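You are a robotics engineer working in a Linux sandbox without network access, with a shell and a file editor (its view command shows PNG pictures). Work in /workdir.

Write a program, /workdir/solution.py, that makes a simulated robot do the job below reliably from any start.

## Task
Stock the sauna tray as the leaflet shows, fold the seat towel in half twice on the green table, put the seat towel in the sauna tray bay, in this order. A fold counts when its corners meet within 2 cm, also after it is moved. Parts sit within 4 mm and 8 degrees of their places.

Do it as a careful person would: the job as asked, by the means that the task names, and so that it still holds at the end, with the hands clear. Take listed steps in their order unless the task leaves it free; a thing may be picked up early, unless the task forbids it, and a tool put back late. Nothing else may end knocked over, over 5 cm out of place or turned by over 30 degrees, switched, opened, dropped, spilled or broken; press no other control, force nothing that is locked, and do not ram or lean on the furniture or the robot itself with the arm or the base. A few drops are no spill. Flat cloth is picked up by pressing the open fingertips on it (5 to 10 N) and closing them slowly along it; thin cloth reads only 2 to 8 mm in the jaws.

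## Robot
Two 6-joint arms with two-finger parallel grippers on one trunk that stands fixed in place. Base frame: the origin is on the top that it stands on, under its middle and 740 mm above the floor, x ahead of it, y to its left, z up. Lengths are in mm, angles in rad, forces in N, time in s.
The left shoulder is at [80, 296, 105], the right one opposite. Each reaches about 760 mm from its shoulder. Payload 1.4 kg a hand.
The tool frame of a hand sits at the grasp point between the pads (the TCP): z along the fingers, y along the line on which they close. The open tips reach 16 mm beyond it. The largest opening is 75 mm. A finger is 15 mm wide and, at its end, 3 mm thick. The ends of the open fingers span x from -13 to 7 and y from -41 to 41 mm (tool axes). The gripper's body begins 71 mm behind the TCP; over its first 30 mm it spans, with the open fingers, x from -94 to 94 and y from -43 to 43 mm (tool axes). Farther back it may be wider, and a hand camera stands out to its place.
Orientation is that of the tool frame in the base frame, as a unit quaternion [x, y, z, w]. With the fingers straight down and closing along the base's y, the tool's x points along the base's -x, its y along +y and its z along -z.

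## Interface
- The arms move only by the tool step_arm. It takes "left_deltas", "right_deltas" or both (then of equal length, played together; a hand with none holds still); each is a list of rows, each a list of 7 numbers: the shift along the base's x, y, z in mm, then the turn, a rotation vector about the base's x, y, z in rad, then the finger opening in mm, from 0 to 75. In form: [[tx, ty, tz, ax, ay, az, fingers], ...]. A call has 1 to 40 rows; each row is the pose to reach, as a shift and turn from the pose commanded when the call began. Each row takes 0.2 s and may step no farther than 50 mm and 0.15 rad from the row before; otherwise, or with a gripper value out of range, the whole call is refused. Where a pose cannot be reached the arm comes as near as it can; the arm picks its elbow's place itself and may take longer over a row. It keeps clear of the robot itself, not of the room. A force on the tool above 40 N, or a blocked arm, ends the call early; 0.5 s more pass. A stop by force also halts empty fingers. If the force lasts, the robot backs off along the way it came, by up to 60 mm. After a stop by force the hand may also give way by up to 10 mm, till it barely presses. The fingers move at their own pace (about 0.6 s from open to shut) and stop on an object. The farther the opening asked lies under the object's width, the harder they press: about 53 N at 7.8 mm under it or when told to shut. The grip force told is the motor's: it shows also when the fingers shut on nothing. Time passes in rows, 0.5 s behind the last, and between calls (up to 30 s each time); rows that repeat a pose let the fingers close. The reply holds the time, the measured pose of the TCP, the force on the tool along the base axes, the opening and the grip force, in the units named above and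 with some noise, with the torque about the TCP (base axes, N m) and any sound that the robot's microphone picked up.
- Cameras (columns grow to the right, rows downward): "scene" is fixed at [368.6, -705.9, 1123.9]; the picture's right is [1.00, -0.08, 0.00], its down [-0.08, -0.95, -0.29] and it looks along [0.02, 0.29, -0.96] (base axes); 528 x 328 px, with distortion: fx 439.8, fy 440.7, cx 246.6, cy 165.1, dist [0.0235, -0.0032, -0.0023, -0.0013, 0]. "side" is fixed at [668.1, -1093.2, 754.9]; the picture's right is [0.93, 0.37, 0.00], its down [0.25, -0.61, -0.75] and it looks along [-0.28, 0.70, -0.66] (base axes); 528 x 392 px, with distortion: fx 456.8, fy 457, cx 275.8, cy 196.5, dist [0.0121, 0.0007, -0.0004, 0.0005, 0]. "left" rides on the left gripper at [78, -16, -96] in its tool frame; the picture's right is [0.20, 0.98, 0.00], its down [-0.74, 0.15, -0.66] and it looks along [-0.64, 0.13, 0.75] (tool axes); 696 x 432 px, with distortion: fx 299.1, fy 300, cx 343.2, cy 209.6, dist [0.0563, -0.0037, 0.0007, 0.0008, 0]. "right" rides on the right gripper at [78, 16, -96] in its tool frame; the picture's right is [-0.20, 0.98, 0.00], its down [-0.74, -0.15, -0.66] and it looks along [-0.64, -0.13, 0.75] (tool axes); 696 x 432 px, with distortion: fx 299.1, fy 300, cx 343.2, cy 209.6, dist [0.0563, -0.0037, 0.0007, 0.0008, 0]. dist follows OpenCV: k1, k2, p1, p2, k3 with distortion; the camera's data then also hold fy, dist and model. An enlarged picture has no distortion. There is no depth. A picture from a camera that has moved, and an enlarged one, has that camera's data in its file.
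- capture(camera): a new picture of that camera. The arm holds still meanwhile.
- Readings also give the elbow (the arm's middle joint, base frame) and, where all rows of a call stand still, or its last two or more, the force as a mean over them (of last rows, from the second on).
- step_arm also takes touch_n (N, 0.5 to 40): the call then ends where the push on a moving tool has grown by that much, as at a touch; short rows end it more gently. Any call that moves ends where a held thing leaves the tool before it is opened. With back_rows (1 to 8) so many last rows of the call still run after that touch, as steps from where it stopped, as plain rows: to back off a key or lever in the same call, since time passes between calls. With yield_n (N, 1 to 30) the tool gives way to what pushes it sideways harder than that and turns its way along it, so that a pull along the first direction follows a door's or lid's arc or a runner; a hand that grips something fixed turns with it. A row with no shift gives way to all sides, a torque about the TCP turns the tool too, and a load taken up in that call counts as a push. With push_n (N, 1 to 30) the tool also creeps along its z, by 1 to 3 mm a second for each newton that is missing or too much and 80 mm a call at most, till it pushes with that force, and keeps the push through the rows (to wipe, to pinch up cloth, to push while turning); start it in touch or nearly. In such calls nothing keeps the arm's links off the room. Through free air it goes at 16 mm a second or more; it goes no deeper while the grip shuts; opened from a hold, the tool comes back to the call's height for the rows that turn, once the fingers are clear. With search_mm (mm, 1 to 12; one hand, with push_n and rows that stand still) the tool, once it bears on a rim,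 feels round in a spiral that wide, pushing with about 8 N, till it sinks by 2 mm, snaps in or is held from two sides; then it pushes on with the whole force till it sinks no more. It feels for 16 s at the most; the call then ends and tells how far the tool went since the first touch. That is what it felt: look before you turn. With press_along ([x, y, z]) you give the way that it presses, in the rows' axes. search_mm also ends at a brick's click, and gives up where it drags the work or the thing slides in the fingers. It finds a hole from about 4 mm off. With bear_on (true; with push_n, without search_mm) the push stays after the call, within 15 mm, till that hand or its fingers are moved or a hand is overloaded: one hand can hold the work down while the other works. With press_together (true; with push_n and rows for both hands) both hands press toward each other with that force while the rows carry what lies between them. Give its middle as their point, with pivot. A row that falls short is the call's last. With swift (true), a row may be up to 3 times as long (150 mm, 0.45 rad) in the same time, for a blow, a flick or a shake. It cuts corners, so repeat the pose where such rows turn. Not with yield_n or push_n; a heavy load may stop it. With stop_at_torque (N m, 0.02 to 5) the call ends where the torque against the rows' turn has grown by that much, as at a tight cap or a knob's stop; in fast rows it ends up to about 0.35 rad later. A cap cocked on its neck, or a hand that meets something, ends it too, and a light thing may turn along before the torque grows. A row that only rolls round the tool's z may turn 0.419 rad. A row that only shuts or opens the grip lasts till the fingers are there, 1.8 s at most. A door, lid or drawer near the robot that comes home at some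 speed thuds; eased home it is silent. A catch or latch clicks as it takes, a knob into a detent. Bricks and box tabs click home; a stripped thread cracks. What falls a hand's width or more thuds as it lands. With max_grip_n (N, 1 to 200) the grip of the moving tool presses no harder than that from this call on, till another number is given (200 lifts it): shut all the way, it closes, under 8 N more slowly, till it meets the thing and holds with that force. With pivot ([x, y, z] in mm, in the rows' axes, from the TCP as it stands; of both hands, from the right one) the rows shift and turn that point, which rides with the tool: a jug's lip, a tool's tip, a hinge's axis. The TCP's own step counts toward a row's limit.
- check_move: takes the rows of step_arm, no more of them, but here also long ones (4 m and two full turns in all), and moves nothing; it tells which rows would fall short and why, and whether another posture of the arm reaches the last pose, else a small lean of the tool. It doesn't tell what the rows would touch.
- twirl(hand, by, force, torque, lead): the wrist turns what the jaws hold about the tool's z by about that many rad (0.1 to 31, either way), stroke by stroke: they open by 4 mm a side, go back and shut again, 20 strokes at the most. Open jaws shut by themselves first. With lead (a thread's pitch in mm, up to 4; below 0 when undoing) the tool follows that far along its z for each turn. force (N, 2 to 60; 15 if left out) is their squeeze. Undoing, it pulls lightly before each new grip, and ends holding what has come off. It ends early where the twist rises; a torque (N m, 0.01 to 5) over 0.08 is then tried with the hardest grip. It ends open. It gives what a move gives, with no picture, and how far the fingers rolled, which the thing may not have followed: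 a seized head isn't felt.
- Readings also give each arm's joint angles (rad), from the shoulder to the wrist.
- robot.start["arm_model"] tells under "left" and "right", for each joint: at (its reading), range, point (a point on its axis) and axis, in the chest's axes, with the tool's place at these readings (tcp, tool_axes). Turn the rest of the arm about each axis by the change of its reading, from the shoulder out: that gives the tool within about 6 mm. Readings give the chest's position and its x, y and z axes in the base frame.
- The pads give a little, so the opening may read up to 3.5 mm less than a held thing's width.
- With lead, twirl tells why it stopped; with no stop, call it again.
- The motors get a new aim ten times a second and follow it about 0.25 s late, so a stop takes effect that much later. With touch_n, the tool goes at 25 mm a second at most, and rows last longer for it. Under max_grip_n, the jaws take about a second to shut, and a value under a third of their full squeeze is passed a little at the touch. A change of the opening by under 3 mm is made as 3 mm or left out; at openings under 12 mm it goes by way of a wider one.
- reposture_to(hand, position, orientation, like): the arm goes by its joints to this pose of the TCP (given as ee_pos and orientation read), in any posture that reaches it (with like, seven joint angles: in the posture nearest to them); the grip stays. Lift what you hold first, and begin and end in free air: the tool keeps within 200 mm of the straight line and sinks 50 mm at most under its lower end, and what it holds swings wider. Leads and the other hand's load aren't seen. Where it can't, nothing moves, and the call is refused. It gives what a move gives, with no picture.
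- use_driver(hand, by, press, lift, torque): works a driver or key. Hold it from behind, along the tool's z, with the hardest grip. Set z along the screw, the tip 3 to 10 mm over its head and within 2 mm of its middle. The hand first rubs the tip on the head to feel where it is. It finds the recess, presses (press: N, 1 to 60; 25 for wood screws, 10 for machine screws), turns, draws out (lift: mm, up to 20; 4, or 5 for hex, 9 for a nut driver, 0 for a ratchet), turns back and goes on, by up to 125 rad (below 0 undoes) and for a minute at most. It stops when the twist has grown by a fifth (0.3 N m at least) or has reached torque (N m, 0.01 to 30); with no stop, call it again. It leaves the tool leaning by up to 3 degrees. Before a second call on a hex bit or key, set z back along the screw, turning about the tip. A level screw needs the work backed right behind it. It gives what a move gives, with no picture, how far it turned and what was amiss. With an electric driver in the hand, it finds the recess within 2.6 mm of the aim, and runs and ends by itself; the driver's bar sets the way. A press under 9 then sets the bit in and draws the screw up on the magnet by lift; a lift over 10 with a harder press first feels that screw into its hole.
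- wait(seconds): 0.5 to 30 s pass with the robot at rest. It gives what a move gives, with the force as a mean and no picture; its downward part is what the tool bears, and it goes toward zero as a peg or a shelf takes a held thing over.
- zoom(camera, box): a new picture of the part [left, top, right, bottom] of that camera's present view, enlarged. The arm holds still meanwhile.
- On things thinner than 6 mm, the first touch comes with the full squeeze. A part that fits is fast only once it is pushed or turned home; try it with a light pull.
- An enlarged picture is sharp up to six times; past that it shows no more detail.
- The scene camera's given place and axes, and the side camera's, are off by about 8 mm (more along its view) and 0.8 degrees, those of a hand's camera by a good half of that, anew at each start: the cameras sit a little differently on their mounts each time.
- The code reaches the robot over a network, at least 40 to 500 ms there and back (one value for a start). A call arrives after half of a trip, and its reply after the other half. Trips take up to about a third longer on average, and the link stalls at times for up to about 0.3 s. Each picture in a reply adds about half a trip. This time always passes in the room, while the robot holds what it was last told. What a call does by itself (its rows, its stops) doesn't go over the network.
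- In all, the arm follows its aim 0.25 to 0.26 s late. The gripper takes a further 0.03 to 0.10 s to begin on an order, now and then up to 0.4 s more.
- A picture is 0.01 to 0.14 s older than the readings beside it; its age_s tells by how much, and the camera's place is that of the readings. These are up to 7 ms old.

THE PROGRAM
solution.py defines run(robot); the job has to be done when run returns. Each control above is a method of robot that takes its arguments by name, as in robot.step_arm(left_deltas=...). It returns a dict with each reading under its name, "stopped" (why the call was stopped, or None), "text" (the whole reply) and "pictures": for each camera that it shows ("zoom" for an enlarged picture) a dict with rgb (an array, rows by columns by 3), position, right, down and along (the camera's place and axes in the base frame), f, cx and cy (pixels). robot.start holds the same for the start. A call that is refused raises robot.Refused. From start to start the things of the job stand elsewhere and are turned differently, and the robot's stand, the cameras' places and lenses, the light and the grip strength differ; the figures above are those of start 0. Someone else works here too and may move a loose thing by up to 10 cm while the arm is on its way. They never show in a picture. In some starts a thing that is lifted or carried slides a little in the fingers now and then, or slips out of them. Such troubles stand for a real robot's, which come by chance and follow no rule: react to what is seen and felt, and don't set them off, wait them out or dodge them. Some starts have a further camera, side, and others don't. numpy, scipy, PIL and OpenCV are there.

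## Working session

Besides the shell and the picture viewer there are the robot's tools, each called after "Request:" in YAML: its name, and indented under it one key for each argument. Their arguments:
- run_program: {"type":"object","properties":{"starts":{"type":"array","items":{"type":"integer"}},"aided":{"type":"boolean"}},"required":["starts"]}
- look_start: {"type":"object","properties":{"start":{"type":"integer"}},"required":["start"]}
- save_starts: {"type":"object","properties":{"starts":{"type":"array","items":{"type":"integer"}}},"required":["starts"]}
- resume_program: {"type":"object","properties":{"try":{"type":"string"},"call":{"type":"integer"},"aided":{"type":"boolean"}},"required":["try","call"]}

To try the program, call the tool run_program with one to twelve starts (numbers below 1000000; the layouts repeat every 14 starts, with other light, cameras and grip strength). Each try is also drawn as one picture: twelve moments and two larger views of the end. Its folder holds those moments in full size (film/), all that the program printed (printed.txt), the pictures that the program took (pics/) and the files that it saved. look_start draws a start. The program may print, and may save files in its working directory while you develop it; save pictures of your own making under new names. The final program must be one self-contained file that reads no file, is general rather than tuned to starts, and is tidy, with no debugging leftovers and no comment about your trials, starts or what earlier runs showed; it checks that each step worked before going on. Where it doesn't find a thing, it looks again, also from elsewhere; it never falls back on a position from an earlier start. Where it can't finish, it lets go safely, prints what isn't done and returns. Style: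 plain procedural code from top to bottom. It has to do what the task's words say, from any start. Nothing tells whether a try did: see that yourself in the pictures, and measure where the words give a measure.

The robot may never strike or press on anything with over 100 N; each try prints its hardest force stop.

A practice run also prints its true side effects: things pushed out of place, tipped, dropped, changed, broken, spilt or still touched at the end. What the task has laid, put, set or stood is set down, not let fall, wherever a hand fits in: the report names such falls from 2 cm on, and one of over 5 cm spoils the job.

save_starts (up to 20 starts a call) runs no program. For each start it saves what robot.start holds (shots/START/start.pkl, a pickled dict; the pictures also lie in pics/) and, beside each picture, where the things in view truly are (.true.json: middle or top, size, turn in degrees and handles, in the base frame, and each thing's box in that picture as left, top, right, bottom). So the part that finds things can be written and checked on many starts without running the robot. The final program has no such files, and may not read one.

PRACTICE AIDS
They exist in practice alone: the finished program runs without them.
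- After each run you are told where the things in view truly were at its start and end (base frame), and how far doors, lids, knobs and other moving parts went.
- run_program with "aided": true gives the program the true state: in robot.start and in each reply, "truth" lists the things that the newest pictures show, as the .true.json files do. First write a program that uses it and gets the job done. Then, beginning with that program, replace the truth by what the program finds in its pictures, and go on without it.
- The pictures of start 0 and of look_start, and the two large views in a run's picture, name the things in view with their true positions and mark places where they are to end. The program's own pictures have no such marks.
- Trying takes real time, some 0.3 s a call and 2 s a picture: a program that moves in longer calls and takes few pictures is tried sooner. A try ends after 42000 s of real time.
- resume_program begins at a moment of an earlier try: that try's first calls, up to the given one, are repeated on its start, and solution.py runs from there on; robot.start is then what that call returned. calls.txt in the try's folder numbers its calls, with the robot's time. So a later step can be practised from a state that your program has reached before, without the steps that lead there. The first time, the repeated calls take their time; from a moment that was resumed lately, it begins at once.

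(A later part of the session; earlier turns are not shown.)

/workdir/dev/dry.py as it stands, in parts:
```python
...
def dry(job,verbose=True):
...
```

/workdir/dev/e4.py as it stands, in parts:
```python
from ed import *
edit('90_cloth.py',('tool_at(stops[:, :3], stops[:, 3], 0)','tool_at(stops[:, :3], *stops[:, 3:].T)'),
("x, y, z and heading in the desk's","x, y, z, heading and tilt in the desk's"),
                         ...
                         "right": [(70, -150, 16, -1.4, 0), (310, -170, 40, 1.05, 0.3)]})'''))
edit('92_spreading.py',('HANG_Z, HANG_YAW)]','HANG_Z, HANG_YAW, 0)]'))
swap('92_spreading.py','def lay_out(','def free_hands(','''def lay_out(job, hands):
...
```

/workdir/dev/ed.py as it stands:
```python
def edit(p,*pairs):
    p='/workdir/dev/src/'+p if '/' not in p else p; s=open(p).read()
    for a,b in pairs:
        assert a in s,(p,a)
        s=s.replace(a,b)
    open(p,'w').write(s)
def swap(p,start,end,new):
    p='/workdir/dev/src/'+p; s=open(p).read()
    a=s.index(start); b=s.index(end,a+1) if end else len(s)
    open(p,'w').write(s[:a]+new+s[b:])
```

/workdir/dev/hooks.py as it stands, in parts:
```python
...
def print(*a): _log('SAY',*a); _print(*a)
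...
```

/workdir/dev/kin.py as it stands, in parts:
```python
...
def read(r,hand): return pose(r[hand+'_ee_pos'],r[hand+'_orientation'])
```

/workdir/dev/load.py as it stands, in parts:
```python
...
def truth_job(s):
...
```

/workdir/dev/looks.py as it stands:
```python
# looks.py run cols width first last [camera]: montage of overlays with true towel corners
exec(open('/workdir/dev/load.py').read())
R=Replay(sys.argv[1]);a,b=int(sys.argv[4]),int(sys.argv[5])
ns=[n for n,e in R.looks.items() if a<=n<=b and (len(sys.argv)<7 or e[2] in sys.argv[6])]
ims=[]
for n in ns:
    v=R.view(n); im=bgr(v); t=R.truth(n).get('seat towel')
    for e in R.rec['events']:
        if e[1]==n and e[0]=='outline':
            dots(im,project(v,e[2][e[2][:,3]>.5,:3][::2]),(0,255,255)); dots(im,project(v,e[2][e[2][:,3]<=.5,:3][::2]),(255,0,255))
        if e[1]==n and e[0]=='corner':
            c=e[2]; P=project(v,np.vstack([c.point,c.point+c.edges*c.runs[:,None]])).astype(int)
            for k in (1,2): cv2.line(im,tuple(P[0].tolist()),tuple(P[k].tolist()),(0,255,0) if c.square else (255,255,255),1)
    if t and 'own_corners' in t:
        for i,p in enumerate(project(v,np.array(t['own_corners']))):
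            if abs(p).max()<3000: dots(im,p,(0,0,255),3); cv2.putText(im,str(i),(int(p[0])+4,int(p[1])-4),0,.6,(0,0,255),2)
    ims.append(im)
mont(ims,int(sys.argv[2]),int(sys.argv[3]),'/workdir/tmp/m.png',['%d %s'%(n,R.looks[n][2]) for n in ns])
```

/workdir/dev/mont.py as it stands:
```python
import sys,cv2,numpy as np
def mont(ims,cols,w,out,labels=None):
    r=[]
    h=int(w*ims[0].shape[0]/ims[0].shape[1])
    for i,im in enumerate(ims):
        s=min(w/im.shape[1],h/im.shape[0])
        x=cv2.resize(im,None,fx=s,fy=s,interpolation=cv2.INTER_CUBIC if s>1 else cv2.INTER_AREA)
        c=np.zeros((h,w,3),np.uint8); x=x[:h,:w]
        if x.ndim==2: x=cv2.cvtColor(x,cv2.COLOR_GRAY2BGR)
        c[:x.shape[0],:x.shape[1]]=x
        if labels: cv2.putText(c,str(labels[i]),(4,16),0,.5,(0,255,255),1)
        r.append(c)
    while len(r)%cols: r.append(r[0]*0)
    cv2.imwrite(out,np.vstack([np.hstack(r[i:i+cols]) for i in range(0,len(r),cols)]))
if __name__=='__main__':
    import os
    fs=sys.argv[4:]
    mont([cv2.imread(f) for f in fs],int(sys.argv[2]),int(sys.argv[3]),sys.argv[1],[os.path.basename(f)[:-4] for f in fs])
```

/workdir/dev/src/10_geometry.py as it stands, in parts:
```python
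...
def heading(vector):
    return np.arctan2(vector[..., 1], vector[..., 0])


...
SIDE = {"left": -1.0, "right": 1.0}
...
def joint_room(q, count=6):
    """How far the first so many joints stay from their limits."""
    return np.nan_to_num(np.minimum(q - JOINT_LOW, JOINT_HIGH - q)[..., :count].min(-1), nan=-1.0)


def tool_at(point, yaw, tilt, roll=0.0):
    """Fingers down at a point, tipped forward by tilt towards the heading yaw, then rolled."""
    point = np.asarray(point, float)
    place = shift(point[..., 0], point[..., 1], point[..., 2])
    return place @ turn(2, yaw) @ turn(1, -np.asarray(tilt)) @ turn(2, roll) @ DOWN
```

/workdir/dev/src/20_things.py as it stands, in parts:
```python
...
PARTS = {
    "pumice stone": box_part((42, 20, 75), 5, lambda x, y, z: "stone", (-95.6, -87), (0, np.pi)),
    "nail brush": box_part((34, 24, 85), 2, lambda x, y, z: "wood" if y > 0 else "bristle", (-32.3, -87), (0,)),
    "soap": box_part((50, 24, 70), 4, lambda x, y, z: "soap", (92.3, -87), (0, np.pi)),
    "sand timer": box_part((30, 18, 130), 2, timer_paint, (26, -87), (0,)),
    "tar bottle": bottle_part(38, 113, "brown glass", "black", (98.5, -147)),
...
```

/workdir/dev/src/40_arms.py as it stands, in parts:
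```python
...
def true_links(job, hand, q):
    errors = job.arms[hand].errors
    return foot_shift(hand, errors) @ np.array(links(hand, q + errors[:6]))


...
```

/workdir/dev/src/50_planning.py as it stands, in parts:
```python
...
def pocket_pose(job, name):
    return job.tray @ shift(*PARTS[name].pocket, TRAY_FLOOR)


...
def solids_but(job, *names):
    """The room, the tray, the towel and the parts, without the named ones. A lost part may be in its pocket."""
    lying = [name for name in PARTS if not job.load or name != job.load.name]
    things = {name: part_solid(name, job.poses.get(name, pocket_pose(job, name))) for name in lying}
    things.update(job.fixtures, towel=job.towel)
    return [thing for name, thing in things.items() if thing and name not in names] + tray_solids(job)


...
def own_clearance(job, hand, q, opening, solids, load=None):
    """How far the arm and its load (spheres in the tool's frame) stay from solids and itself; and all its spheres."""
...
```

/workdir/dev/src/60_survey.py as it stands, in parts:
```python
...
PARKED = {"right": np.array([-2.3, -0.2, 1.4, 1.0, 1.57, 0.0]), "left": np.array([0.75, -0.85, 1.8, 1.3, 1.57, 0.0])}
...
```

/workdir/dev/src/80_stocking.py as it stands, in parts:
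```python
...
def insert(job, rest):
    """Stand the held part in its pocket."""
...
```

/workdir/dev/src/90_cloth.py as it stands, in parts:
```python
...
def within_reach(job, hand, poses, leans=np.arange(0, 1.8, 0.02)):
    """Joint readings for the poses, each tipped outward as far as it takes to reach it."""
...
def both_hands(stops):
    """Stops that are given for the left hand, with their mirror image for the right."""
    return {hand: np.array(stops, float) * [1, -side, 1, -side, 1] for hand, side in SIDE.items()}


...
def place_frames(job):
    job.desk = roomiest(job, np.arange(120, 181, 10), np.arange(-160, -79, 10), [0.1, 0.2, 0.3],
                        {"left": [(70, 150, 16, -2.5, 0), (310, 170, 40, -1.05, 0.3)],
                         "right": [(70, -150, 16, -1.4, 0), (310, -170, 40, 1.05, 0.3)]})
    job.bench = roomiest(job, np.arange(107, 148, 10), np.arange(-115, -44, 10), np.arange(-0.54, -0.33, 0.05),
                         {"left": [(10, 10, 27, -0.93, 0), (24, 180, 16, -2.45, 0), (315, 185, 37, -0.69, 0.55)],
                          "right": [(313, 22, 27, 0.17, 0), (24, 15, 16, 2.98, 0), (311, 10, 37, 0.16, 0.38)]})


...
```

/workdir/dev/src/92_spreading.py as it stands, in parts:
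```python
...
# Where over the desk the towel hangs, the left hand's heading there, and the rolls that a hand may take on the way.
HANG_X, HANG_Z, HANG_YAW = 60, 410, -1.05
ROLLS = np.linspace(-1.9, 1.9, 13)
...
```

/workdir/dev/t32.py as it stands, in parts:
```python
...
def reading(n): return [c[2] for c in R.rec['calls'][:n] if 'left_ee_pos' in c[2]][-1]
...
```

```bash
cd /workdir/dev; python t78.py 0 8 | tail -12; cat src/50_planning.py
```

```text
9 l [298.   8.  24.] lean 9 room 73 pair 290
3 l [297.   2.  25.] lean 9 room 73 pair 286
25 r [ 225. -229.  122.] lean 3 room 72 pair 148
3 r [ 225. -229.   62.] lean 3 room 63 pair 142
4 r [ 224. -230.   31.] lean 3 room 57 pair 141
8 r [ 224. -230.   24.] lean 3 room 57 pair 141
4 r [ 224. -230.   24.] lean 3 room 56 pair 141
9 r [ 230. -215.   24.] lean 9 room 56 pair 136
3 r [ 232. -209.   25.] lean 9 room 65 pair 136
37 l [167.   0. 410.] lean 54 room 33 | r [ 211. -216.  410.] lean 63 room 33 pair 36
5 l [165.  10. 410.] lean 54 room 37 | r [ 213. -226.  410.] lean 65 room 35 pair 165
8 no room for the right arm to move the towel l [304.  28.] #3/3 yaw -15 sc 5.3 r [ 223. -234.] #2/8 yaw -22 sc 6.0 1.4s


# ---------------------------------------------------------------- keeping clear

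# The robot lets its arms come no closer to each other than this.
ARM_GAP = 17


def solid(pose, size, radius=0.0):
    """A box with rounded upright edges that stands on the pose."""
    return SimpleNamespace(inverse=inv(pose @ shift(0, 0, size[2] / 2)).astype(np.float32),
                           half=np.float32(size) / 2, radius=np.float32(radius))


def part_solid(name, pose):
    part = PARTS[name]
    return solid(pose, part.size, part.size[0] / 2 if part.round else 2)


def pocket_pose(job, name):
    return job.tray @ shift(*PARTS[name].pocket, TRAY_FLOOR)


def tray_solids(job):
    """The block with the pockets and the three walls of the bay."""
    width, depth, top = TRAY_SIZE
    wall, block = (width - BAY_SIZE[0]) / 2, depth / 2 + BAY_MIDDLE[1] - BAY_SIZE[1] / 2
    boxes = [(0, (block - depth) / 2, width, block), (0, (depth - wall) / 2, width, wall),
             ((width - wall) / 2, 0, wall, depth), ((wall - width) / 2, 0, wall, depth)]
    return [solid(job.tray @ shift(x, y, 0), (*size, top)) for x, y, *size in boxes]


def ground(job, points):
    """The height of table, bay or pocket block under the points."""
    flat = (points[..., :2] - job.tray[:2, 3]) @ job.tray[:2, :2]
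    in_bay = (abs(flat - BAY_MIDDLE) < np.array(BAY_SIZE) / 2).all(-1)
    return np.where(in_bay, TRAY_FLOOR, TRAY_SIZE[2] * (abs(flat) < np.array(TRAY_SIZE[:2]) / 2).all(-1))


def solids_but(job, *names):
    """The room, the tray, the towel and the parts, without the named ones. A lost part may be in its pocket."""
    lying = [name for name in PARTS if not job.load or name != job.load.name]
    things = {name: part_solid(name, job.poses.get(name, pocket_pose(job, name))) for name in lying}
    things.update(job.fixtures, towel=job.towel)
    return [thing for name, thing in things.items() if thing and name not in names] + tray_solids(job)


def distance(balls, solids):
    """How far each set of spheres stays from the solids."""
    centres = balls[..., :3].reshape(-1, 3).astype(np.float32)
    nearest = np.full(len(centres), 200, np.float32)
    for thing in solids:
        x, y, z = abs(thing.inverse[:3, :3] @ centres.T + thing.inverse[:3, 3:]) - thing.half[:, None]
        x, y = x + thing.radius, y + thing.radius
        flat = np.sqrt(np.maximum(x, 0) ** 2 + np.maximum(y, 0) ** 2) + np.minimum(np.maximum(x, y), 0) - thing.radius
        outside = np.sqrt(np.maximum(flat, 0) ** 2 + np.maximum(z, 0) ** 2)
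        nearest = np.minimum(nearest, outside + np.minimum(np.maximum(flat, z), 0))
    return (nearest.reshape(balls.shape[:-1]) - balls[..., 3]).min(-1)


def apart(balls, others):
    """How far each set of spheres stays from another."""
    balls, others = np.float32(balls), np.float32(others)
    a, b = balls[..., :3], others[..., :3]
    squares = (a ** 2).sum(-1)[..., None] + (b ** 2).sum(-1)[..., None, :] - 2 * a @ np.swapaxes(b, -1, -2)
    return (np.sqrt(np.maximum(squares, 0)) - balls[..., 3:] - others[..., None, :, 3]).min((-1, -2))


def own_clearance(job, hand, q, opening, solids, load=None):
    """How far the arm and its load (spheres in the tool's frame) stay from solids and itself; and all its spheres."""
    upper, fore, wrist, tool = true_links(job, hand, np.nan_to_num(q))
    fingers = moved(tool, np.vstack(hand_spheres(hand, opening) + ([] if load is None else [load])))
    base = moved(upper, LINK_SPHERES[0])
    arm = np.concatenate([fingers, moved(fore, LINK_SPHERES[1]), moved(wrist, LINK_SPHERES[2])], -2)
    return np.min([distance(arm, solids), 2 * distance(base[..., 1:, :], solids),
                   apart(fingers, base[..., LINK_SPHERES[0][:, 2] < 180, :]) - 2,
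                   apart(fingers, moved(shift(*arm_foot(hand)), FOOT_SPHERES)) + 3,
                   400 * joint_room(q)], 0), np.concatenate([arm, base], -2)


def clearance(job, hand, q, opening, solids, load=None):
    """How far the arm and its load stay from everything, in each posture."""
    other, rooms = np.vstack(body_now(job, OTHER[hand])[4:]), []
    for block in np.array_split(q.reshape(-1, 6), q.size // 3000 + 1):
        room, whole = own_clearance(job, hand, block, opening, solids, load)
        floor = np.minimum(ground(job, whole[:, 0]), TRAY_FLOOR)
        bulk = whole[:, (whole[:1, :, 3] > 14).any(0) | (np.arange(whole.shape[1]) % 7 == 0)]
        rooms.append(np.min([room, (whole[..., 2] - whole[..., 3]).min(-1) + 6 - floor, apart(bulk, other) - ARM_GAP], 0))
    return np.concatenate(rooms).reshape(q.shape[:-1])


def stations(path):
    """Postures along a joint path, closer together near its ends, and about how far the tool has gone at each."""
    along = 350 * np.r_[0, np.cumsum(norm(np.diff(path, axis=0) * [1, 1, 1, 0.7, 0.7, 0.4], axis=1))] + np.linspace(0, 1, len(path))
    near = np.minimum([0, 4, 10, 19, 32], along[-1] * np.arange(5) / 26)
    at = np.r_[near, np.linspace(near[-1], along[-1] - near[-1], 22)[1:-1], along[-1] - near[::-1]]
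    return np.c_[np.stack([np.interp(at, along, joint) for joint in path.T], 1), at]


def route(job, hand, start, goal, opening, solids, load=None):
    """A joint path that bends round whatever stands between two postures."""
    share = np.linspace(0, 1, 41)
    line = start + np.sin(share[:, None] * np.pi / 2) ** 2 * (goal - start)
    bends = np.sin(np.pi * np.outer(share, [1, 2, 3]))
    ends = clearance(job, hand, line[[0, -1]], opening, solids, load)
    if ends[1] < -3:
        raise Trouble(f"no room for the {hand} arm at its goal")
    rng, best = np.random.default_rng(0), np.zeros((3, 6))
    for attempt, spread in enumerate([0, 0.06, 0.12, 0.08, 0.04, 0.03] + [0.3, 0.15, 0.08, 0.04] * 5):
        weights = best * rng.uniform(0.7, 1, (50 if spread else 1, 1, 1))
        weights += spread * rng.normal(size=weights.shape) * [[1], [0.5], [0.3]]
        weights[0] = best
        paths = np.array([stations(path) for path in line + bends @ weights])
        paths, gone = paths[..., :6], paths[..., 6]
        wanted = np.minimum(np.minimum(ends[0] + 0.25 * gone, ends[1] + 0.25 * (gone[:, -1:] - gone)), 28)
        room = clearance(job, hand, paths, opening, solids, load)
        lack = np.maximum(wanted - room, 0) + 3 * np.maximum(np.minimum(wanted, 8) - room, 0)
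        tool = true_links(job, hand, paths)[3][..., :3, 3]
        risk = np.maximum(tool[..., 2] - 320, 0) / 10 + (0 if load is None else np.maximum(40 - on_table(job, tool), 0) / 5)
        i = ((lack ** 2 + risk ** 2).sum(1) + 300 * (weights ** 2).sum((1, 2))).argmin()
        best, enough = weights[i], 25 if attempt == 0 else 6 if attempt == 25 else 16
        if (attempt == 0 or attempt % 4 == 1 < attempt) and (room[i] > np.minimum(wanted[i] - 4, enough)).all():
            if clearance(job, hand, paced({hand: paths[i]}, 8)[hand], opening, solids, load).min() > min(*ends, 8) - 2.5:
                return paths[i]
    raise Trouble(f"no free way for the {hand} arm")


def travel(job, hand, goal, opening=None, load=None):
    """Take the arm to a posture; an opening is made on the way."""
    wide = max(gap(job, hand), opening or 0)
    path = route(job, hand, joints_now(job, hand), goal, wide, solids_but(job), load)
    follow(job, {hand: path}, 33, None if opening is None else {hand: opening})


def outlook(cameras, points):
    """How well hand cameras see the points: all of them past the shut fingers, and from steeply above."""
    x, y, z = np.moveaxis(apply(inv(cameras), points), -1, 0)
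    free = np.minimum.reduce([1.05 * z - abs(x), y + 0.66 * z, np.maximum(abs(x) - 0.12 * z, 0) - 0.1 * z - y])
    seen = np.minimum(free / 60, 0.3)
    return seen.mean(1) + seen.min(1) + unit(cameras[:, None, :3, 3] - points)[..., 2].mean(1)


def viewpoints(job, hand, point, near, far, spread=None):
    """Postures in which the hand is well clear and its camera sees a point past the fingers.

    With points that are spread round it, only those that overlook them well are given, the best first.
    """
    low, high, count = [-0.7, -0.6, -1.1, near, -0.3, -0.5], [0.7, 1.0, 1.1, far, 0.3, -0.2], 2500
    if spread is not None:
        low, high, count = [-0.7, -0.6, -1.9, near, -0.65, -0.45], [0.7, 1.2, 1.9, far, 0.65, -0.1], 20000
    yaw, tilt, roll, reach, column, row = np.random.default_rng(1).uniform(low, high, (count, 6)).T
    tools = tool_at(np.zeros((count, 3)), heading(point - arm_foot(hand)) + yaw, tilt, roll)
    sight_line = reach[:, None] * unit(np.c_[column, row, np.ones(count)])
    tools[:, :3, 3] = point - apply(tools @ mount(job, hand), sight_line[:, None])[:, 0]
    q = joints_for(job, hand, tools)
    usable = (joint_room(q) > 0.1) & (q[:, 1] > -0.6) & (tools[:, 2, 3] > 140)
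    q = q[usable]
    if spread is not None:
        q = q[np.argsort(-outlook(tools[usable] @ mount(job, hand), spread))[:600]]
    room = clearance(job, hand, q, 75, solids_but(job))
    q = q[room > np.clip(room.max(initial=0) - 8, 10, 35)]
    if not len(q):
        raise Trouble(f"the {hand} camera can't get a view")
    return q


def nearest(postures, q):
    return postures[abs(postures - q).max(1).argmin()]
```

```bash
cd /workdir/dev; cat src/10_geometry.py | sed -n 60,127p; cat > t86.py <<'E'
exec(open('/workdir/dev/dry.py').read())
for s in (8,9,2):
    job=truth_job(s); dry(job,0); job.towel=None; job.poses={n:pocket_pose(job,n) for n in PARTS}
    for h in SIDE: job.arms[h].sheets=1; job.reading[h+'_joint angles']=np.insert(PARKED[h],2,0)
    place_frames(job); print(s,job.desk[:2,3],heading(job.desk[:3,0]))
    for h in SIDE:
      for half in (110,130,150,170,190,220,250):
        st=both_hands([(HANG_X,half,HANG_Z,HANG_YAW,0)])[h]; T=job.desk@tool_at(st[:,:3],*st[:,3:].T); q=within_reach(job,h,T)
        print(h,half,T[0,:3,3].round(),q.round(2),'jr %.2f'%joint_room(q)[0],'room %.0f'%own_clearance(job,h,q,4,solids_but(job))[0][0],'lean %.0f'%np.degrees(np.arccos(-true_links(job,h,q[0])[3][2,2])))
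E
python t86.py
```

```text
def grid(*axes):
    """Every combination of the given values, one in a row."""
    return np.stack(np.meshgrid(*axes, indexing="ij"), -1).reshape(-1, len(axes)).astype(float)


def blend(start, end, steps):
    """Poses on the straight line from start to end, both included."""
    share = np.linspace(0, 1, steps + 1)[:, None]
    poses = to_pose(share * to_vector(inv(start) @ end))
    return start @ poses


# ---------------------------------------------------------------- the arms

SIDE = {"left": -1.0, "right": 1.0}
OTHER = {"left": "right", "right": "left"}
JOINT_LOW = np.array([-2.583, -1.536, 0.5, -1.536, 0.1, -2.059])
JOINT_HIGH = np.array([3.019, 2.059, 3.054, 1.536, 3.04, 2.059])
UPPER_ARM, FOREARM, WRIST_DROP, TOOL_OFFSET = 264.0, (245.0, 60.0), 74.0, (44.0, 166.3)
DOWN = turn(1, np.pi)


def arm_foot(hand):
    return np.array([60.0, -300.0 * SIDE[hand], 105.0])


def links(hand, q):
    """The poses of upper arm, forearm, wrist and tool for the joint angles q."""
    side = SIDE[hand]
    upper = shift(*arm_foot(hand)) @ turn(2, side * q[..., 0]) @ shift(20, 0, 0) @ turn(1, q[..., 1])
    fore = upper @ shift(0, 0, UPPER_ARM) @ turn(1, q[..., 2] - np.pi / 2)
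    wrist = fore @ shift(FOREARM[0], 0, FOREARM[1]) @ turn(1, q[..., 3] - np.pi / 2)
    tool = wrist @ shift(0, 0, -WRIST_DROP) @ turn(0, side * (np.pi / 2 - q[..., 4])) @ turn(2, -side * q[..., 5])
    return upper, fore, wrist, tool @ shift(-TOOL_OFFSET[0], 0, -TOOL_OFFSET[1]) @ DOWN


def inverse_kinematics(hand, T):
    """The elbow-up joint angles for a tool pose; NaN where it is out of reach."""
    side = SIDE[hand]
    wrist = T[..., :3, :] @ np.array([-TOOL_OFFSET[0], 0, -TOOL_OFFSET[1], 1]) - arm_foot(hand)
    yaw = heading(wrist)
    M = turn(2, -yaw) @ T @ DOWN
    pitch = np.arctan2(M[..., 0, 2], M[..., 2, 2])
    sway = np.arcsin(np.clip(M[..., 1, 2], -1, 1))
    roll = np.arctan2(M[..., 1, 0], M[..., 1, 1])
    out = norm(wrist[..., :2], axis=-1) - 20 + WRIST_DROP * np.sin(pitch)
    up = wrist[..., 2] + WRIST_DROP * np.cos(pitch)
    fore = norm(FOREARM)
    cosine = (out ** 2 + up ** 2 - UPPER_ARM ** 2 - fore ** 2) / (2 * UPPER_ARM * fore)
    bend = np.arccos(np.where(abs(cosine) < 1, cosine, np.nan))
    shoulder = np.arctan2(out, up) - np.arctan2(fore * np.sin(bend), UPPER_ARM + fore * np.cos(bend))
    elbow = bend + np.arctan2(FOREARM[1], FOREARM[0])
    return np.stack([side * yaw, shoulder, elbow, pitch - shoulder - elbow + np.pi,
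                     np.pi / 2 + side * sway, -side * roll], -1)


def joint_room(q, count=6):
    """How far the first so many joints stay from their limits."""
    return np.nan_to_num(np.minimum(q - JOINT_LOW, JOINT_HIGH - q)[..., :count].min(-1), nan=-1.0)


def tool_at(point, yaw, tilt, roll=0.0):
    """Fingers down at a point, tipped forward by tilt towards the heading yaw, then rolled."""
    point = np.asarray(point, float)
    place = shift(point[..., 0], point[..., 1], point[..., 2])
    return place @ turn(2, yaw) @ turn(1, -np.asarray(tilt)) @ turn(2, roll) @ DOWN
8 [ 130. -120.] 0.2
left 110 [167.  -0. 410.] [[ 1.15 -0.    0.79  1.42  1.51  0.33]] jr 0.12 room 47 lean 54
left 130 [163.  19. 410.] [[ 1.14 -0.07  0.85  1.43  1.5   0.32]] jr 0.11 room 44 lean 54
left 150 [159.  39. 410.] [[ 1.12 -0.14  0.9   1.44  1.5   0.3 ]] jr 0.10 room 38 lean 54
left 170 [155.  59. 410.] [[ 1.09 -0.22  0.98  1.43  1.49  0.29]] jr 0.11 room 44 lean 55
left 190 [151.  78. 410.] [[ 1.07 -0.27  1.    1.46  1.48  0.27]] jr 0.08 room 32 lean 55
left 220 [145. 108. 410.] [[ 1.01 -0.39  1.09  1.45  1.45  0.23]] jr 0.09 room 36 lean 57
left 250 [139. 137. 410.] [[ 0.92 -0.49  1.15  1.46  1.4   0.17]] jr 0.08 room 32 lean 60
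right 110 [ 211. -216.  410.] [[ 1.16 -0.57  1.26  1.45  2.14 -0.41]] jr 0.09 room 34 lean 63
right 130 [ 215. -235.  410.] [[ 1.32 -0.63  1.35  1.45  2.41 -0.38]] jr 0.08 room 33 lean 68
right 150 [ 219. -255.  410.] [[ 1.41 -0.64  1.38  1.54  2.59 -0.34]] jr -0.00 room -1 lean 70
right 170 [ 223. -275.  410.] [[ 1.28 -0.61  1.35  1.6   2.56 -0.42]] jr -0.06 room -26 lean 68
right 190 [ 227. -294.  410.] [[ 1.59 -0.84  1.77  1.34  3.12 -0.51]] jr -0.08 room -34 lean 89
right 220 [ 233. -324.  410.] [[ 1.01 -0.69  1.51  1.44  2.61 -0.76]] jr 0.09 room 37 lean 71
right 250 [ 238. -353.  410.] [[ 0.54 -0.61  1.41  1.45  2.28 -1.06]] jr 0.09 room 36 lean 62
9 [ 140. -120.] 0.2
left 110 [177.  -0. 410.] [[1.13 0.01 0.77 1.42 1.51 0.31]] jr 0.11 room 46 lean 54
left 130 [173.  19. 410.] [[ 1.11 -0.06  0.84  1.43  1.51  0.29]] jr 0.11 room 44 lean 54
left 150 [169.  39. 410.] [[ 1.09 -0.12  0.89  1.44  1.51  0.28]] jr 0.10 room 39 lean 54
left 170 [165.  59. 410.] [[ 1.07 -0.21  0.97  1.42  1.5   0.26]] jr 0.11 room 45 lean 55
left 190 [161.  78. 410.] [[ 1.05 -0.26  0.99  1.45  1.49  0.24]] jr 0.09 room 34 lean 55
left 220 [155. 108. 410.] [[ 1.   -0.38  1.08  1.44  1.47  0.2 ]] jr 0.10 room 39 lean 57
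left 250 [149. 137. 410.] [[ 0.92 -0.48  1.14  1.44  1.44  0.14]] jr 0.09 room 37 lean 60
right 110 [ 221. -216.  410.] [[ 1.02 -0.53  1.23  1.45  2.03 -0.49]] jr 0.09 room 34 lean 61
right 130 [ 225. -235.  410.] [[ 1.06 -0.57  1.29  1.44  2.17 -0.52]] jr 0.10 room 39 lean 63
right 150 [ 229. -255.  410.] [[ 1.07 -0.59  1.32  1.45  2.28 -0.56]] jr 0.08 room 33 lean 64
right 170 [ 233. -275.  410.] [[ 1.04 -0.61  1.36  1.46  2.36 -0.63]] jr 0.08 room 32 lean 65
right 190 [ 237. -294.  410.] [[ 0.95 -0.62  1.39  1.45  2.37 -0.72]] jr 0.09 room 35 lean 65
right 220 [ 243. -324.  410.] [[ 0.68 -0.59  1.37  1.45  2.26 -0.92]] jr 0.08 room 33 lean 62
right 250 [ 248. -353.  410.] [[ 0.4  -0.56  1.34  1.45  2.13 -1.13]] jr 0.09 room 35 lean 58
2 [ 150. -120.] 0.2
left 110 [187.  -0. 410.] [[1.11 0.03 0.75 1.42 1.52 0.28]] jr 0.11 room 45 lean 54
left 130 [183.  19. 410.] [[ 1.09 -0.04  0.82  1.43  1.52  0.27]] jr 0.11 room 44 lean 54
left 150 [179.  39. 410.] [[ 1.07 -0.11  0.87  1.44  1.51  0.25]] jr 0.10 room 39 lean 54
left 170 [175.  59. 410.] [[ 1.05 -0.19  0.96  1.42  1.51  0.23]] jr 0.12 room 47 lean 55
left 190 [171.  78. 410.] [[ 1.02 -0.25  0.98  1.45  1.5   0.21]] jr 0.09 room 36 lean 55
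left 220 [165. 108. 410.] [[ 0.98 -0.37  1.08  1.43  1.49  0.17]] jr 0.11 room 42 lean 57
left 250 [159. 137. 410.] [[ 0.91 -0.47  1.14  1.43  1.48  0.12]] jr 0.11 room 42 lean 60
right 110 [ 231. -216.  410.] [[ 0.92 -0.5   1.21  1.44  1.97 -0.54]] jr 0.10 room 38 lean 60
right 130 [ 235. -235.  410.] [[ 0.92 -0.53  1.25  1.43  2.05 -0.6 ]] jr 0.10 room 40 lean 61
right 150 [ 239. -255.  410.] [[ 0.88 -0.54  1.27  1.45  2.11 -0.66]] jr 0.09 room 34 lean 61
right 170 [ 243. -275.  410.] [[ 0.84 -0.57  1.32  1.43  2.18 -0.73]] jr 0.10 room 41 lean 62
right 190 [ 247. -294.  410.] [[ 0.73 -0.56  1.31  1.45  2.17 -0.83]] jr 0.09 room 35 lean 61
right 220 [ 253. -324.  410.] [[ 0.54 -0.55  1.33  1.43  2.13 -0.99]] jr 0.10 room 41 lean 60
right 250 [ 258. -353.  410.] [[ 0.31 -0.51  1.3   1.45  2.03 -1.17]] jr 0.08 room 33 lean 56
```

```bash
cd /workdir/dev; python - <<'E'
from ed import *
edit('92_spreading.py',("HANG_X, HANG_Z, HANG_YAW = 60,","HANG_X, HANG_Z, HANG_YAW = 75,"))
edit('90_cloth.py',("np.arange(120, 181, 10)","np.arange(130, 171, 10)"))
E
(python t78.py 0 0 1 2 3 4 5 6 7 8 9 10 11 12 13 > tmp/a.txt &  HALF=178 python t78.py 0 0 1 2 3 4 5 6 7 8 9 10 11 12 13 > tmp/b.txt; wait); cat tmp/a.txt; sed 's/ l \[.*s pair/ pair/' tmp/b.txt
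```

```text
bash: tmp/a.txt: No such file or directory
bash: tmp/b.txt: No such file or directory
cat: tmp/a.txt: No such file or directory
sed: can't read tmp/b.txt: No such file or directory
```

```bash
cd /workdir/dev; cat load.py | head -70; cat v.py lk.py; ls ../shots/117 ../shots/117/pics
```

```text
import glob,pickle,sys,json,time
sys.path.insert(0,'/workdir/dev')
for _f in sorted(glob.glob('/workdir/dev/src/*.py')): exec(compile(open(_f).read(),_f,'exec'))
from mont import mont
np.set_printoptions(precision=2,suppress=True,linewidth=170)
NAMES={'pumice stone':'pumice stone','nail brush':'nail brush','soap':'tar soap bar','sand timer':'sauna sand timer','tar bottle':'tar shampoo bottle','birch bottle':'birch scent bottle','honey bottle':'sauna honey bottle','lotion bottle':'lotion bottle'}
TRUE_TRAY=shift(502,-502,0)@turn(2,-np.pi/4)
def true_pose(t):
    return shift(*t['centre'])@turn(2,np.radians(t['yaw']))@turn(0,-np.radians(t['tilt']))@shift(0,0,-t['size'][2]/2)
def bgr(v): return np.clip(v.rgb[:,:,::-1],0,255).astype(np.uint8).copy()
def dots(im,u,c=(0,0,255),r=1):
    for p in np.reshape(u,(-1,2)):
        if abs(p).max()<5000: cv2.circle(im,(int(p[0]*16),int(p[1]*16)),r*12,c,-1,cv2.LINE_AA,4)
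def pic(r): return list(r['pictures'].values())[0]
DATA=sorted(glob.glob('/workdir/runs/009_*/log.pkl'))
def truth_job(s):
    S=pickle.load(open(f'/workdir/shots/{s}/start.pkl','rb'));tr={}
    for f in glob.glob(f'/workdir/shots/{s}/**/*.true.json',recursive=True):
        d=json.load(open(f));tr.update({t['name']:t for t in (d if isinstance(d,list) else d['things'])})
    job=SimpleNamespace(reading=S,arms={},poses={},fixtures={},tray=TRUE_TRAY,rng=np.random.default_rng(0),truth=tr)
    for h in SIDE: job.arms[h]=SimpleNamespace(errors=np.zeros(15),mount=inv(links(h,joints_now(job,h))[3])@make_view(S['pictures'][h]).pose,opening=75.)
    job.fixtures.update(trunk=solid(np.eye(4),(110,110,110),55),mast=solid(np.eye(4),(60,60,2000),30))
    for hand in SIDE: job.fixtures[hand + " foot"] = solid(shift(*arm_foot(hand)[:2], 0), (72, 230, 68))
    job.fixtures['wall']=solid(shift(332,332,-100)@turn(2,-np.pi/4)@shift(0,200,0),(4000,400,2000))
    lf=tr.get('leaflet',{'centre':[730,-230],'yaw':-45});job.leaflet=shift(*lf['centre'][:2],0)@turn(2,np.radians(lf['yaw']))@shift(0,-96.5,0)@turn(0,LEAFLET_LEAN)
    job.fixtures['leaflet']=solid(job.leaflet@shift(0,40,-30),LEAFLET.size+[0,80,30])
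    job.stocked=[];job.barred=[];job.hints=[];job.load=None;job.towel=solid(shift(*tr['seat towel']['centre'][:2],0),(190,190,55),95)
    job.table=apply(shift(375,-191,0)@turn(2,-np.pi/4),np.array([[-640,-340,0],[640,-340,0],[640,340,0],[-640,340,0.]]))[:,:2]
    for n in PARTS:
        if NAMES[n] in tr: job.poses[n]=true_pose(tr[NAMES[n]])
    return job
class Replay:
    """Gives the recorded replies of a try in order."""
    class Refused(Exception): pass
    def __init__(s,folder,at=0):
        s.folder='/workdir/runs/'+folder; s.rec=pickle.load(open(s.folder+'/rec.pkl','rb')); s.start=s.rec['start']; s.i=at
        s.files={int(f.split('/')[-1].split('_')[0]):f for f in glob.glob(s.folder+'/pics/*.png')}
        mine=[i+1 for i,c in enumerate(s.rec['calls']) if c[2]['pictures']]
        s.file=dict(zip(mine,[s.files[k] for k in sorted(s.files) if k>0][-len(mine):]))
        s.looks={e[1]:e for e in s.rec['events'] if e[0]=='look'}
    def reply(s,n):
        r=dict(s.rec['calls'][n-1][2]); r['pictures']={c:dict(p,rgb=cv2.imread(s.file[n])[:,:,::-1]) for c,p in r['pictures'].items()}
        return r
    def __getattr__(s,name):
        def call(**kw):
            s.i+=1
            if s.i>len(s.rec['calls']) or s.rec['calls'][s.i-1][0]!=name: raise EOFError((s.i,name))
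            return s.reply(s.i)
        return call
    def view(s,n):
        v=make_view(pic(s.reply(n))); e=s.looks[n]; v.pose=e[3]; v.scale=e[4]; v.call=n; v.camera=e[2]
        v.hidden=np.unpackbits(e[5])[:v.hidden.size].reshape(v.hidden.shape); return v
    def truth(s,n): return {t['name']:t for t in s.rec['calls'][n-1][2].get('truth') or []}
    def job(s,n):
        """The job as last saved at or before call n, with the readings of call n."""
        key=[k for k in s.rec['states'] if k[0]<=n][-1]
        job=SimpleNamespace(**pickle.loads(s.rec['states'][key])); job.robot=s; s.i=n
        job.reading=([s.start]+[c[2] for c in s.rec['calls'][:n] if 'left_ee_pos' in c[2]])[-1]
        for hand in SIDE: job.fixtures[hand + " foot"] = solid(shift(*arm_foot(hand)[:2], 0), (72, 230, 68))
        k=min(s.file); job.cameras={c:make_view(pic(s.reply(i+k))) for i,c in enumerate(('scene','left','right'))}
        return job
    def overlay(s,n):
        v=s.view(n); im=bgr(v)
        for e in s.rec['events']:
            if e[0]=='locate' and e[1]==n:
                th={'tray':TRAY,'leaflet':LEAFLET,**PARTS}[e[2]]
                dots(im,project(v,apply(e[3],outline(v,th,e[3])[::3,:3])),(255,255,0))
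                dots(im,project(v,apply(e[5].pose,outline(v,th,e[5].pose)[:,:3])),(0,0,255))
            if e[0]=='tray' and e[1]==n: dots(im,project(v,apply(e[2],TRAY.edges[:,:3])),(0,255,0))
        cv2.drawContours(im,cv2.findContours(v.hidden,cv2.RETR_LIST,cv2.CHAIN_APPROX_NONE)[0],-1,(255,0,255),1)
exec(open('/workdir/dev/load.py').read())
R=Replay(sys.argv[1]); ims=[];ns=list(map(int,sys.argv[4:]))
for n in ns:
    v=R.view(n); im=bgr(v)
    try: dots(im,project(v,np.array(R.truth(n)['seat towel']['own_corners'])),r=3)
    except Exception: pass
    ims.append(im)
mont(ims,int(sys.argv[2]),int(sys.argv[3]),'/workdir/tmp/m.png',list(map(str,ns)))
# lk.py run cols width n n n: chosen looks with outlines
import sys; want=list(map(int,sys.argv[4:])); sys.argv=sys.argv[:4]+['0','9999']
exec(open('/workdir/dev/looks.py').read().replace("ims=[]\n","ns=[n for n in ns if n in want]; ims=[]\n"))
../shots/117:
pics
start.pkl

../shots/117/pics:
000_left.json
000_left.png
000_left.true.json
000_right.json
000_right.png
000_right.true.json
000_scene.json
000_scene.png
000_scene.true.json
000_side.json
000_side.png
000_side.true.json
```

```bash
cd /workdir/dev; (python t78.py 0 0 1 2 3 4 5 6 7 8 9 10 11 12 13 > ../tmp/a.txt &  HALF=178 python t78.py 0 0 1 2 3 4 5 6 7 8 9 10 11 12 13 > ../tmp/b.txt; wait); cat ../tmp/a.txt; sed 's/ l \[.*s pair/ pair/' ../tmp/b.txt; python -c "
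import cv2
a=cv2.imread('/workdir/shots/117/pics/000_scene.png'); cv2.imwrite('/workdir/tmp/m.png',cv2.resize(a,None,fx=2,fy=2,interpolation=cv2.INTER_CUBIC))"; grep -n -i brush ../runs/065_start117/log.txt | head -40 | cut -c1-170
```

```text
0 ok l [364. -68.] #3/3 yaw -55 sc 3.7 r [ 158. -225.] #2/32 yaw -19 sc 3.4 1.5s pair 32 room 15
1 ok l [330. -25.] #3/3 yaw -24 sc 5.3 r [ 208. -270.] #2/8 yaw -31 sc 6.0 1.5s pair 35 room 32
2 ok l [276.  20.] #3/3 yaw -8 sc 5.3 r [ 226. -249.] #2/8 yaw -15 sc 6.0 1.4s pair 33 room 33
3 ok l [382. -35.] #3/3 yaw -41 sc 4.5 r [ 195. -236.] #2/8 yaw -47 sc 6.0 1.3s pair 33 room 19
4 ok l [323.  31.] #3/3 yaw -14 sc 5.3 r [ 245. -232.] #2/8 yaw -21 sc 6.0 1.3s pair 37 room 33
5 ok l [355.  11.] #3/3 yaw -24 sc 5.3 r [ 236. -236.] #2/8 yaw -30 sc 6.0 1.3s pair 34 room 32
6 ok l [333.  28.] #3/3 yaw -23 sc 5.3 r [ 213. -219.] #2/8 yaw -30 sc 6.0 1.4s pair 34 room 33
7 ok l [400. -48.] #3/3 yaw -32 sc 3.7 r [ 245. -274.] #2/8 yaw -39 sc 6.0 1.3s pair 43 room 33
8 no room for the right arm to move the towel l [304.  28.] #3/3 yaw -15 sc 5.3 r [ 223. -234.] #2/8 yaw -22 sc 6.0 1.2s
9 ok l [374.  20.] #3/3 yaw -23 sc 5.3 r [ 257. -228.] #2/8 yaw -30 sc 6.0 1.3s pair 33 room 11
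10 ok l [370. -18.] #3/3 yaw -43 sc 4.5 r [ 176. -212.] #2/8 yaw -49 sc 6.0 1.1s pair 36 room 11
11 ok l [368.  -2.] #3/3 yaw -24 sc 5.3 r [ 248. -249.] #2/8 yaw -30 sc 6.0 1.1s pair 35 room 33
12 ok l [336. -28.] #3/3 yaw -25 sc 5.3 r [ 212. -272.] #2/8 yaw -31 sc 6.0 1.3s pair 34 room 32
13 ok l [330. -26.] #3/3 yaw -23 sc 5.3 r [ 212. -273.] #2/8 yaw -30 sc 6.0 1.2s pair 36 room 33
0 ok pair 32 room 15
1 ok pair 35 room 30
2 ok pair 33 room 30
3 ok pair 33 room 19
4 ok pair 37 room 30
5 ok pair 34 room 30
6 ok pair 34 room 30
7 ok pair 43 room 30
8 no room for the right arm to move the towel l [304.  28.] #3/3 yaw -15 sc 5.3 r [ 223. -234.] #2/8 yaw -22 sc 6.0 1.0s
9 ok pair 33 room 23
10 ok pair 36 room 11
11 ok pair 35 room 30
12 ok pair 34 room 30
13 ok pair 36 room 30
106:47 t8   locate 47 scene nail brush col 0.38 share 0.09 moved -0.0 0.1 -1.6 | 0.0 -0.1 0.0 err 435.6 -37.5 -30.9
107:47 t8   locate 47 scene nail brush col 0.39 share 0.14 moved 0.2 0.0 0.2 | 0.0 -4.5 0.0 err 434.8 -41.1 -31.0
108:47 t8   locate 47 scene nail brush col 0.32 share 0.15 moved -6.8 0.1 -1.8 | 0.0 9.1 -0.0 err 432.3 -34.0 -30.9
109:47 t8   locate 47 scene nail brush col 0.33 share 0.16 moved -5.6 -0.0 -0.6 | -0.0 8.4 -0.0 err 437.0 -41.4 -31.0
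110:48 t8   locate 48 scene nail brush col 0.37 share 0.19 moved 0.3 0.1 -2.4 | 0.0 -1.0 0.0 err 428.2 -16.9 -30.9
111:48 t8   locate 48 scene nail brush col 0.40 share 0.19 moved 2.3 -0.0 -0.9 | 0.0 -0.9 -0.0 err 428.7 -16.7 -31.0
112:48 t8   locate 48 scene nail brush col 0.33 share 0.18 moved 3.8 0.1 1.8 | -0.0 -3.6 0.0 err 419.4 -20.5 -30.9
113:48 t8   locate 48 scene nail brush col 0.30 share 0.10 moved 0.0 0.1 1.3 | -0.0 -0.3 0.0 err 431.3 -50.2 -30.9
114:49 t8   locate 49 scene nail brush col 0.40 share 0.22 moved -2.4 -0.0 0.5 | 0.0 1.0 -0.0 err 425.1 -16.6 -31.0
115:49 t8   locate 49 scene nail brush col 0.41 share 0.21 moved 0.9 -0.0 -0.3 | -0.0 0.9 0.0 err 425.3 -16.6 -31.0
116:49 t8   locate 49 scene nail brush col 0.35 share 0.25 moved 7.5 0.1 -1.9 | 0.0 -10.7 0.0 err 424.0 -12.3 -30.9
117:49 t8   locate 49 scene nail brush col 0.38 share 0.21 moved -1.4 0.1 0.8 | -0.0 0.2 0.0 err 423.3 -14.8 -30.9
118:50 t8   locate 50 scene nail brush col 0.35 share 0.23 moved 0.7 -0.5 -0.0 | 0.0 -0.0 -2.5 err -33.3 237.5 -0.5
119:50 t8   locate 50 scene nail brush col 0.33 share 0.28 moved 0.5 -0.5 0.0 | -0.0 0.0 2.6 err -34.5 254.5 -0.5
120:50 t8   locate 50 scene nail brush col 0.33 share 0.35 moved 0.2 0.5 -0.0 | 0.0 -0.0 1.2 err -34.5 245.9 -0.5
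121:50 t8   locate 50 scene nail brush col 0.35 share 0.25 moved -0.8 -0.6 -0.0 | -0.0 -0.0 2.7 err -33.9 241.0 -0.5
122:51 t8   locate 51 scene nail brush col 0.39 share 0.24 moved -0.0 -0.3 0.0 | -0.0 0.0 1.9 err -53.7 90.0 -0.5
123:51 t8   locate 51 scene nail brush col 0.41 share 0.23 moved 3.9 1.1 0.0 | -0.0 0.0 -3.6 err -52.9 88.8 -0.5
124:51 t8   locate 51 scene nail brush col 0.36 share 0.22 moved 1.5 3.1 0.0 | -0.0 0.0 2.3 err -52.0 84.8 -0.5
125:51 t8   locate 51 scene nail brush col 0.36 share 0.24 moved -0.0 0.9 0.3 | 0.4 0.0 0.0 err -65.4 102.4 -26.0
126:52 t8   locate 52 scene nail brush col 0.41 share 0.05 moved 1.1 0.0 -0.1 | -0.0 -1.3 -0.0 err 122.2 -126.0 -26.0
127:52 t8   locate 52 scene nail brush col 0.41 share 0.06 moved -1.9 0.0 -0.1 | 0.0 1.9 0.0 err 122.2 -126.5 -26.0
128:52 t8   locate 52 scene nail brush col 0.42 share 0.03 moved -2.5 0.0 -0.0 | 0.0 3.1 0.0 err 118.0 -126.3 -26.0
129:52 t8   locate 52 scene nail brush col 0.41 share 0.03 moved -2.5 0.0 -0.2 | -0.0 3.5 0.0 err 118.3 -126.1 -26.0
130:53 t8   locate 53 scene nail brush col 0.34 share 0.16 moved 5.1 -0.0 0.8 | 0.0 -3.7 -0.0 err 346.6 95.6 -31.0
131:53 t8   locate 53 scene nail brush col 0.36 share 0.21 moved -1.8 -0.0 -0.4 | 0.0 1.8 -0.0 err 337.7 109.4 -31.0
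132:53 t8   locate 53 scene nail brush col 0.36 share 0.21 moved -1.0 -0.0 0.5 | -0.0 1.9 0.0 err 337.7 109.4 -31.0
133:53 t8   locate 53 scene nail brush col 0.38 share 0.17 moved -2.4 -0.0 0.8 | -0.0 5.6 0.0 err 349.9 88.1 -31.0
204:109 t88   locate 109 scene nail brush col 0.37 share 0.22 moved -2.5 0.1 -2.9 | 0.0 0.2 0.0 err 432.2 -31.0 -30.9
205:109 t88   locate 109 scene nail brush col 0.36 share 0.20 moved 2.3 0.1 2.8 | -0.0 0.2 -0.0 err 432.1 -30.9 -30.9
206:109 t88   locate 109 scene nail brush col 0.38 share 0.20 moved 8.5 -0.1 1.2 | 0.0 -13.4 0.0 err 429.3 -28.8 -31.1
207:109 t88   locate 109 scene nail brush col 0.36 share 0.20 moved 6.7 -0.0 0.4 | -0.0 -6.5 -0.0 err 429.1 -28.3 -31.0
208:110 t88   locate 110 scene nail brush col 0.20 share 0.13 moved 3.0 1.4 -0.0 | 0.0 -0.0 -2.8 err 400.7 -43.1 -0.5
209:110 t88   locate 110 scene nail brush col 0.23 share 0.12 moved -0.7 0.1 1.3 | 0.0 2.4 0.0 err 407.4 -50.9 -30.9
210:110 t88   locate 110 scene nail brush col 0.22 share 0.19 moved 4.7 3.4 0.0 | 0.0 -0.0 -0.6 err 405.4 -36.2 -0.5
211:110 t88   locate 110 scene nail brush col 0.23 share 0.13 moved -4.3 -0.1 2.8 | -0.0 4.2 -0.0 err 404.9 -44.7 -31.1
212:111 t88   locate 111 scene nail brush col 0.38 share 0.23 moved -1.2 0.6 -0.0 | 0.0 0.0 -2.3 err -169.3 164.9 -0.5
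213:111 t88   locate 111 scene nail brush col 0.37 share 0.30 moved 1.3 -0.7 -0.0 | -0.0 0.0 -1.1 err -171.0 164.9 -0.5
214:111 t88   locate 111 scene nail brush col 0.36 share 0.26 moved 0.7 1.0 -0.0 | -0.0 0.1 -1.0 err -159.0 165.2 -0.5
215:111 t88   locate 111 scene nail brush col 0.29 share 0.19 moved 1.6 -3.8 -0.1 | 0.0 -0.0 -2.3 err -171.5 146.8 -0.6
```

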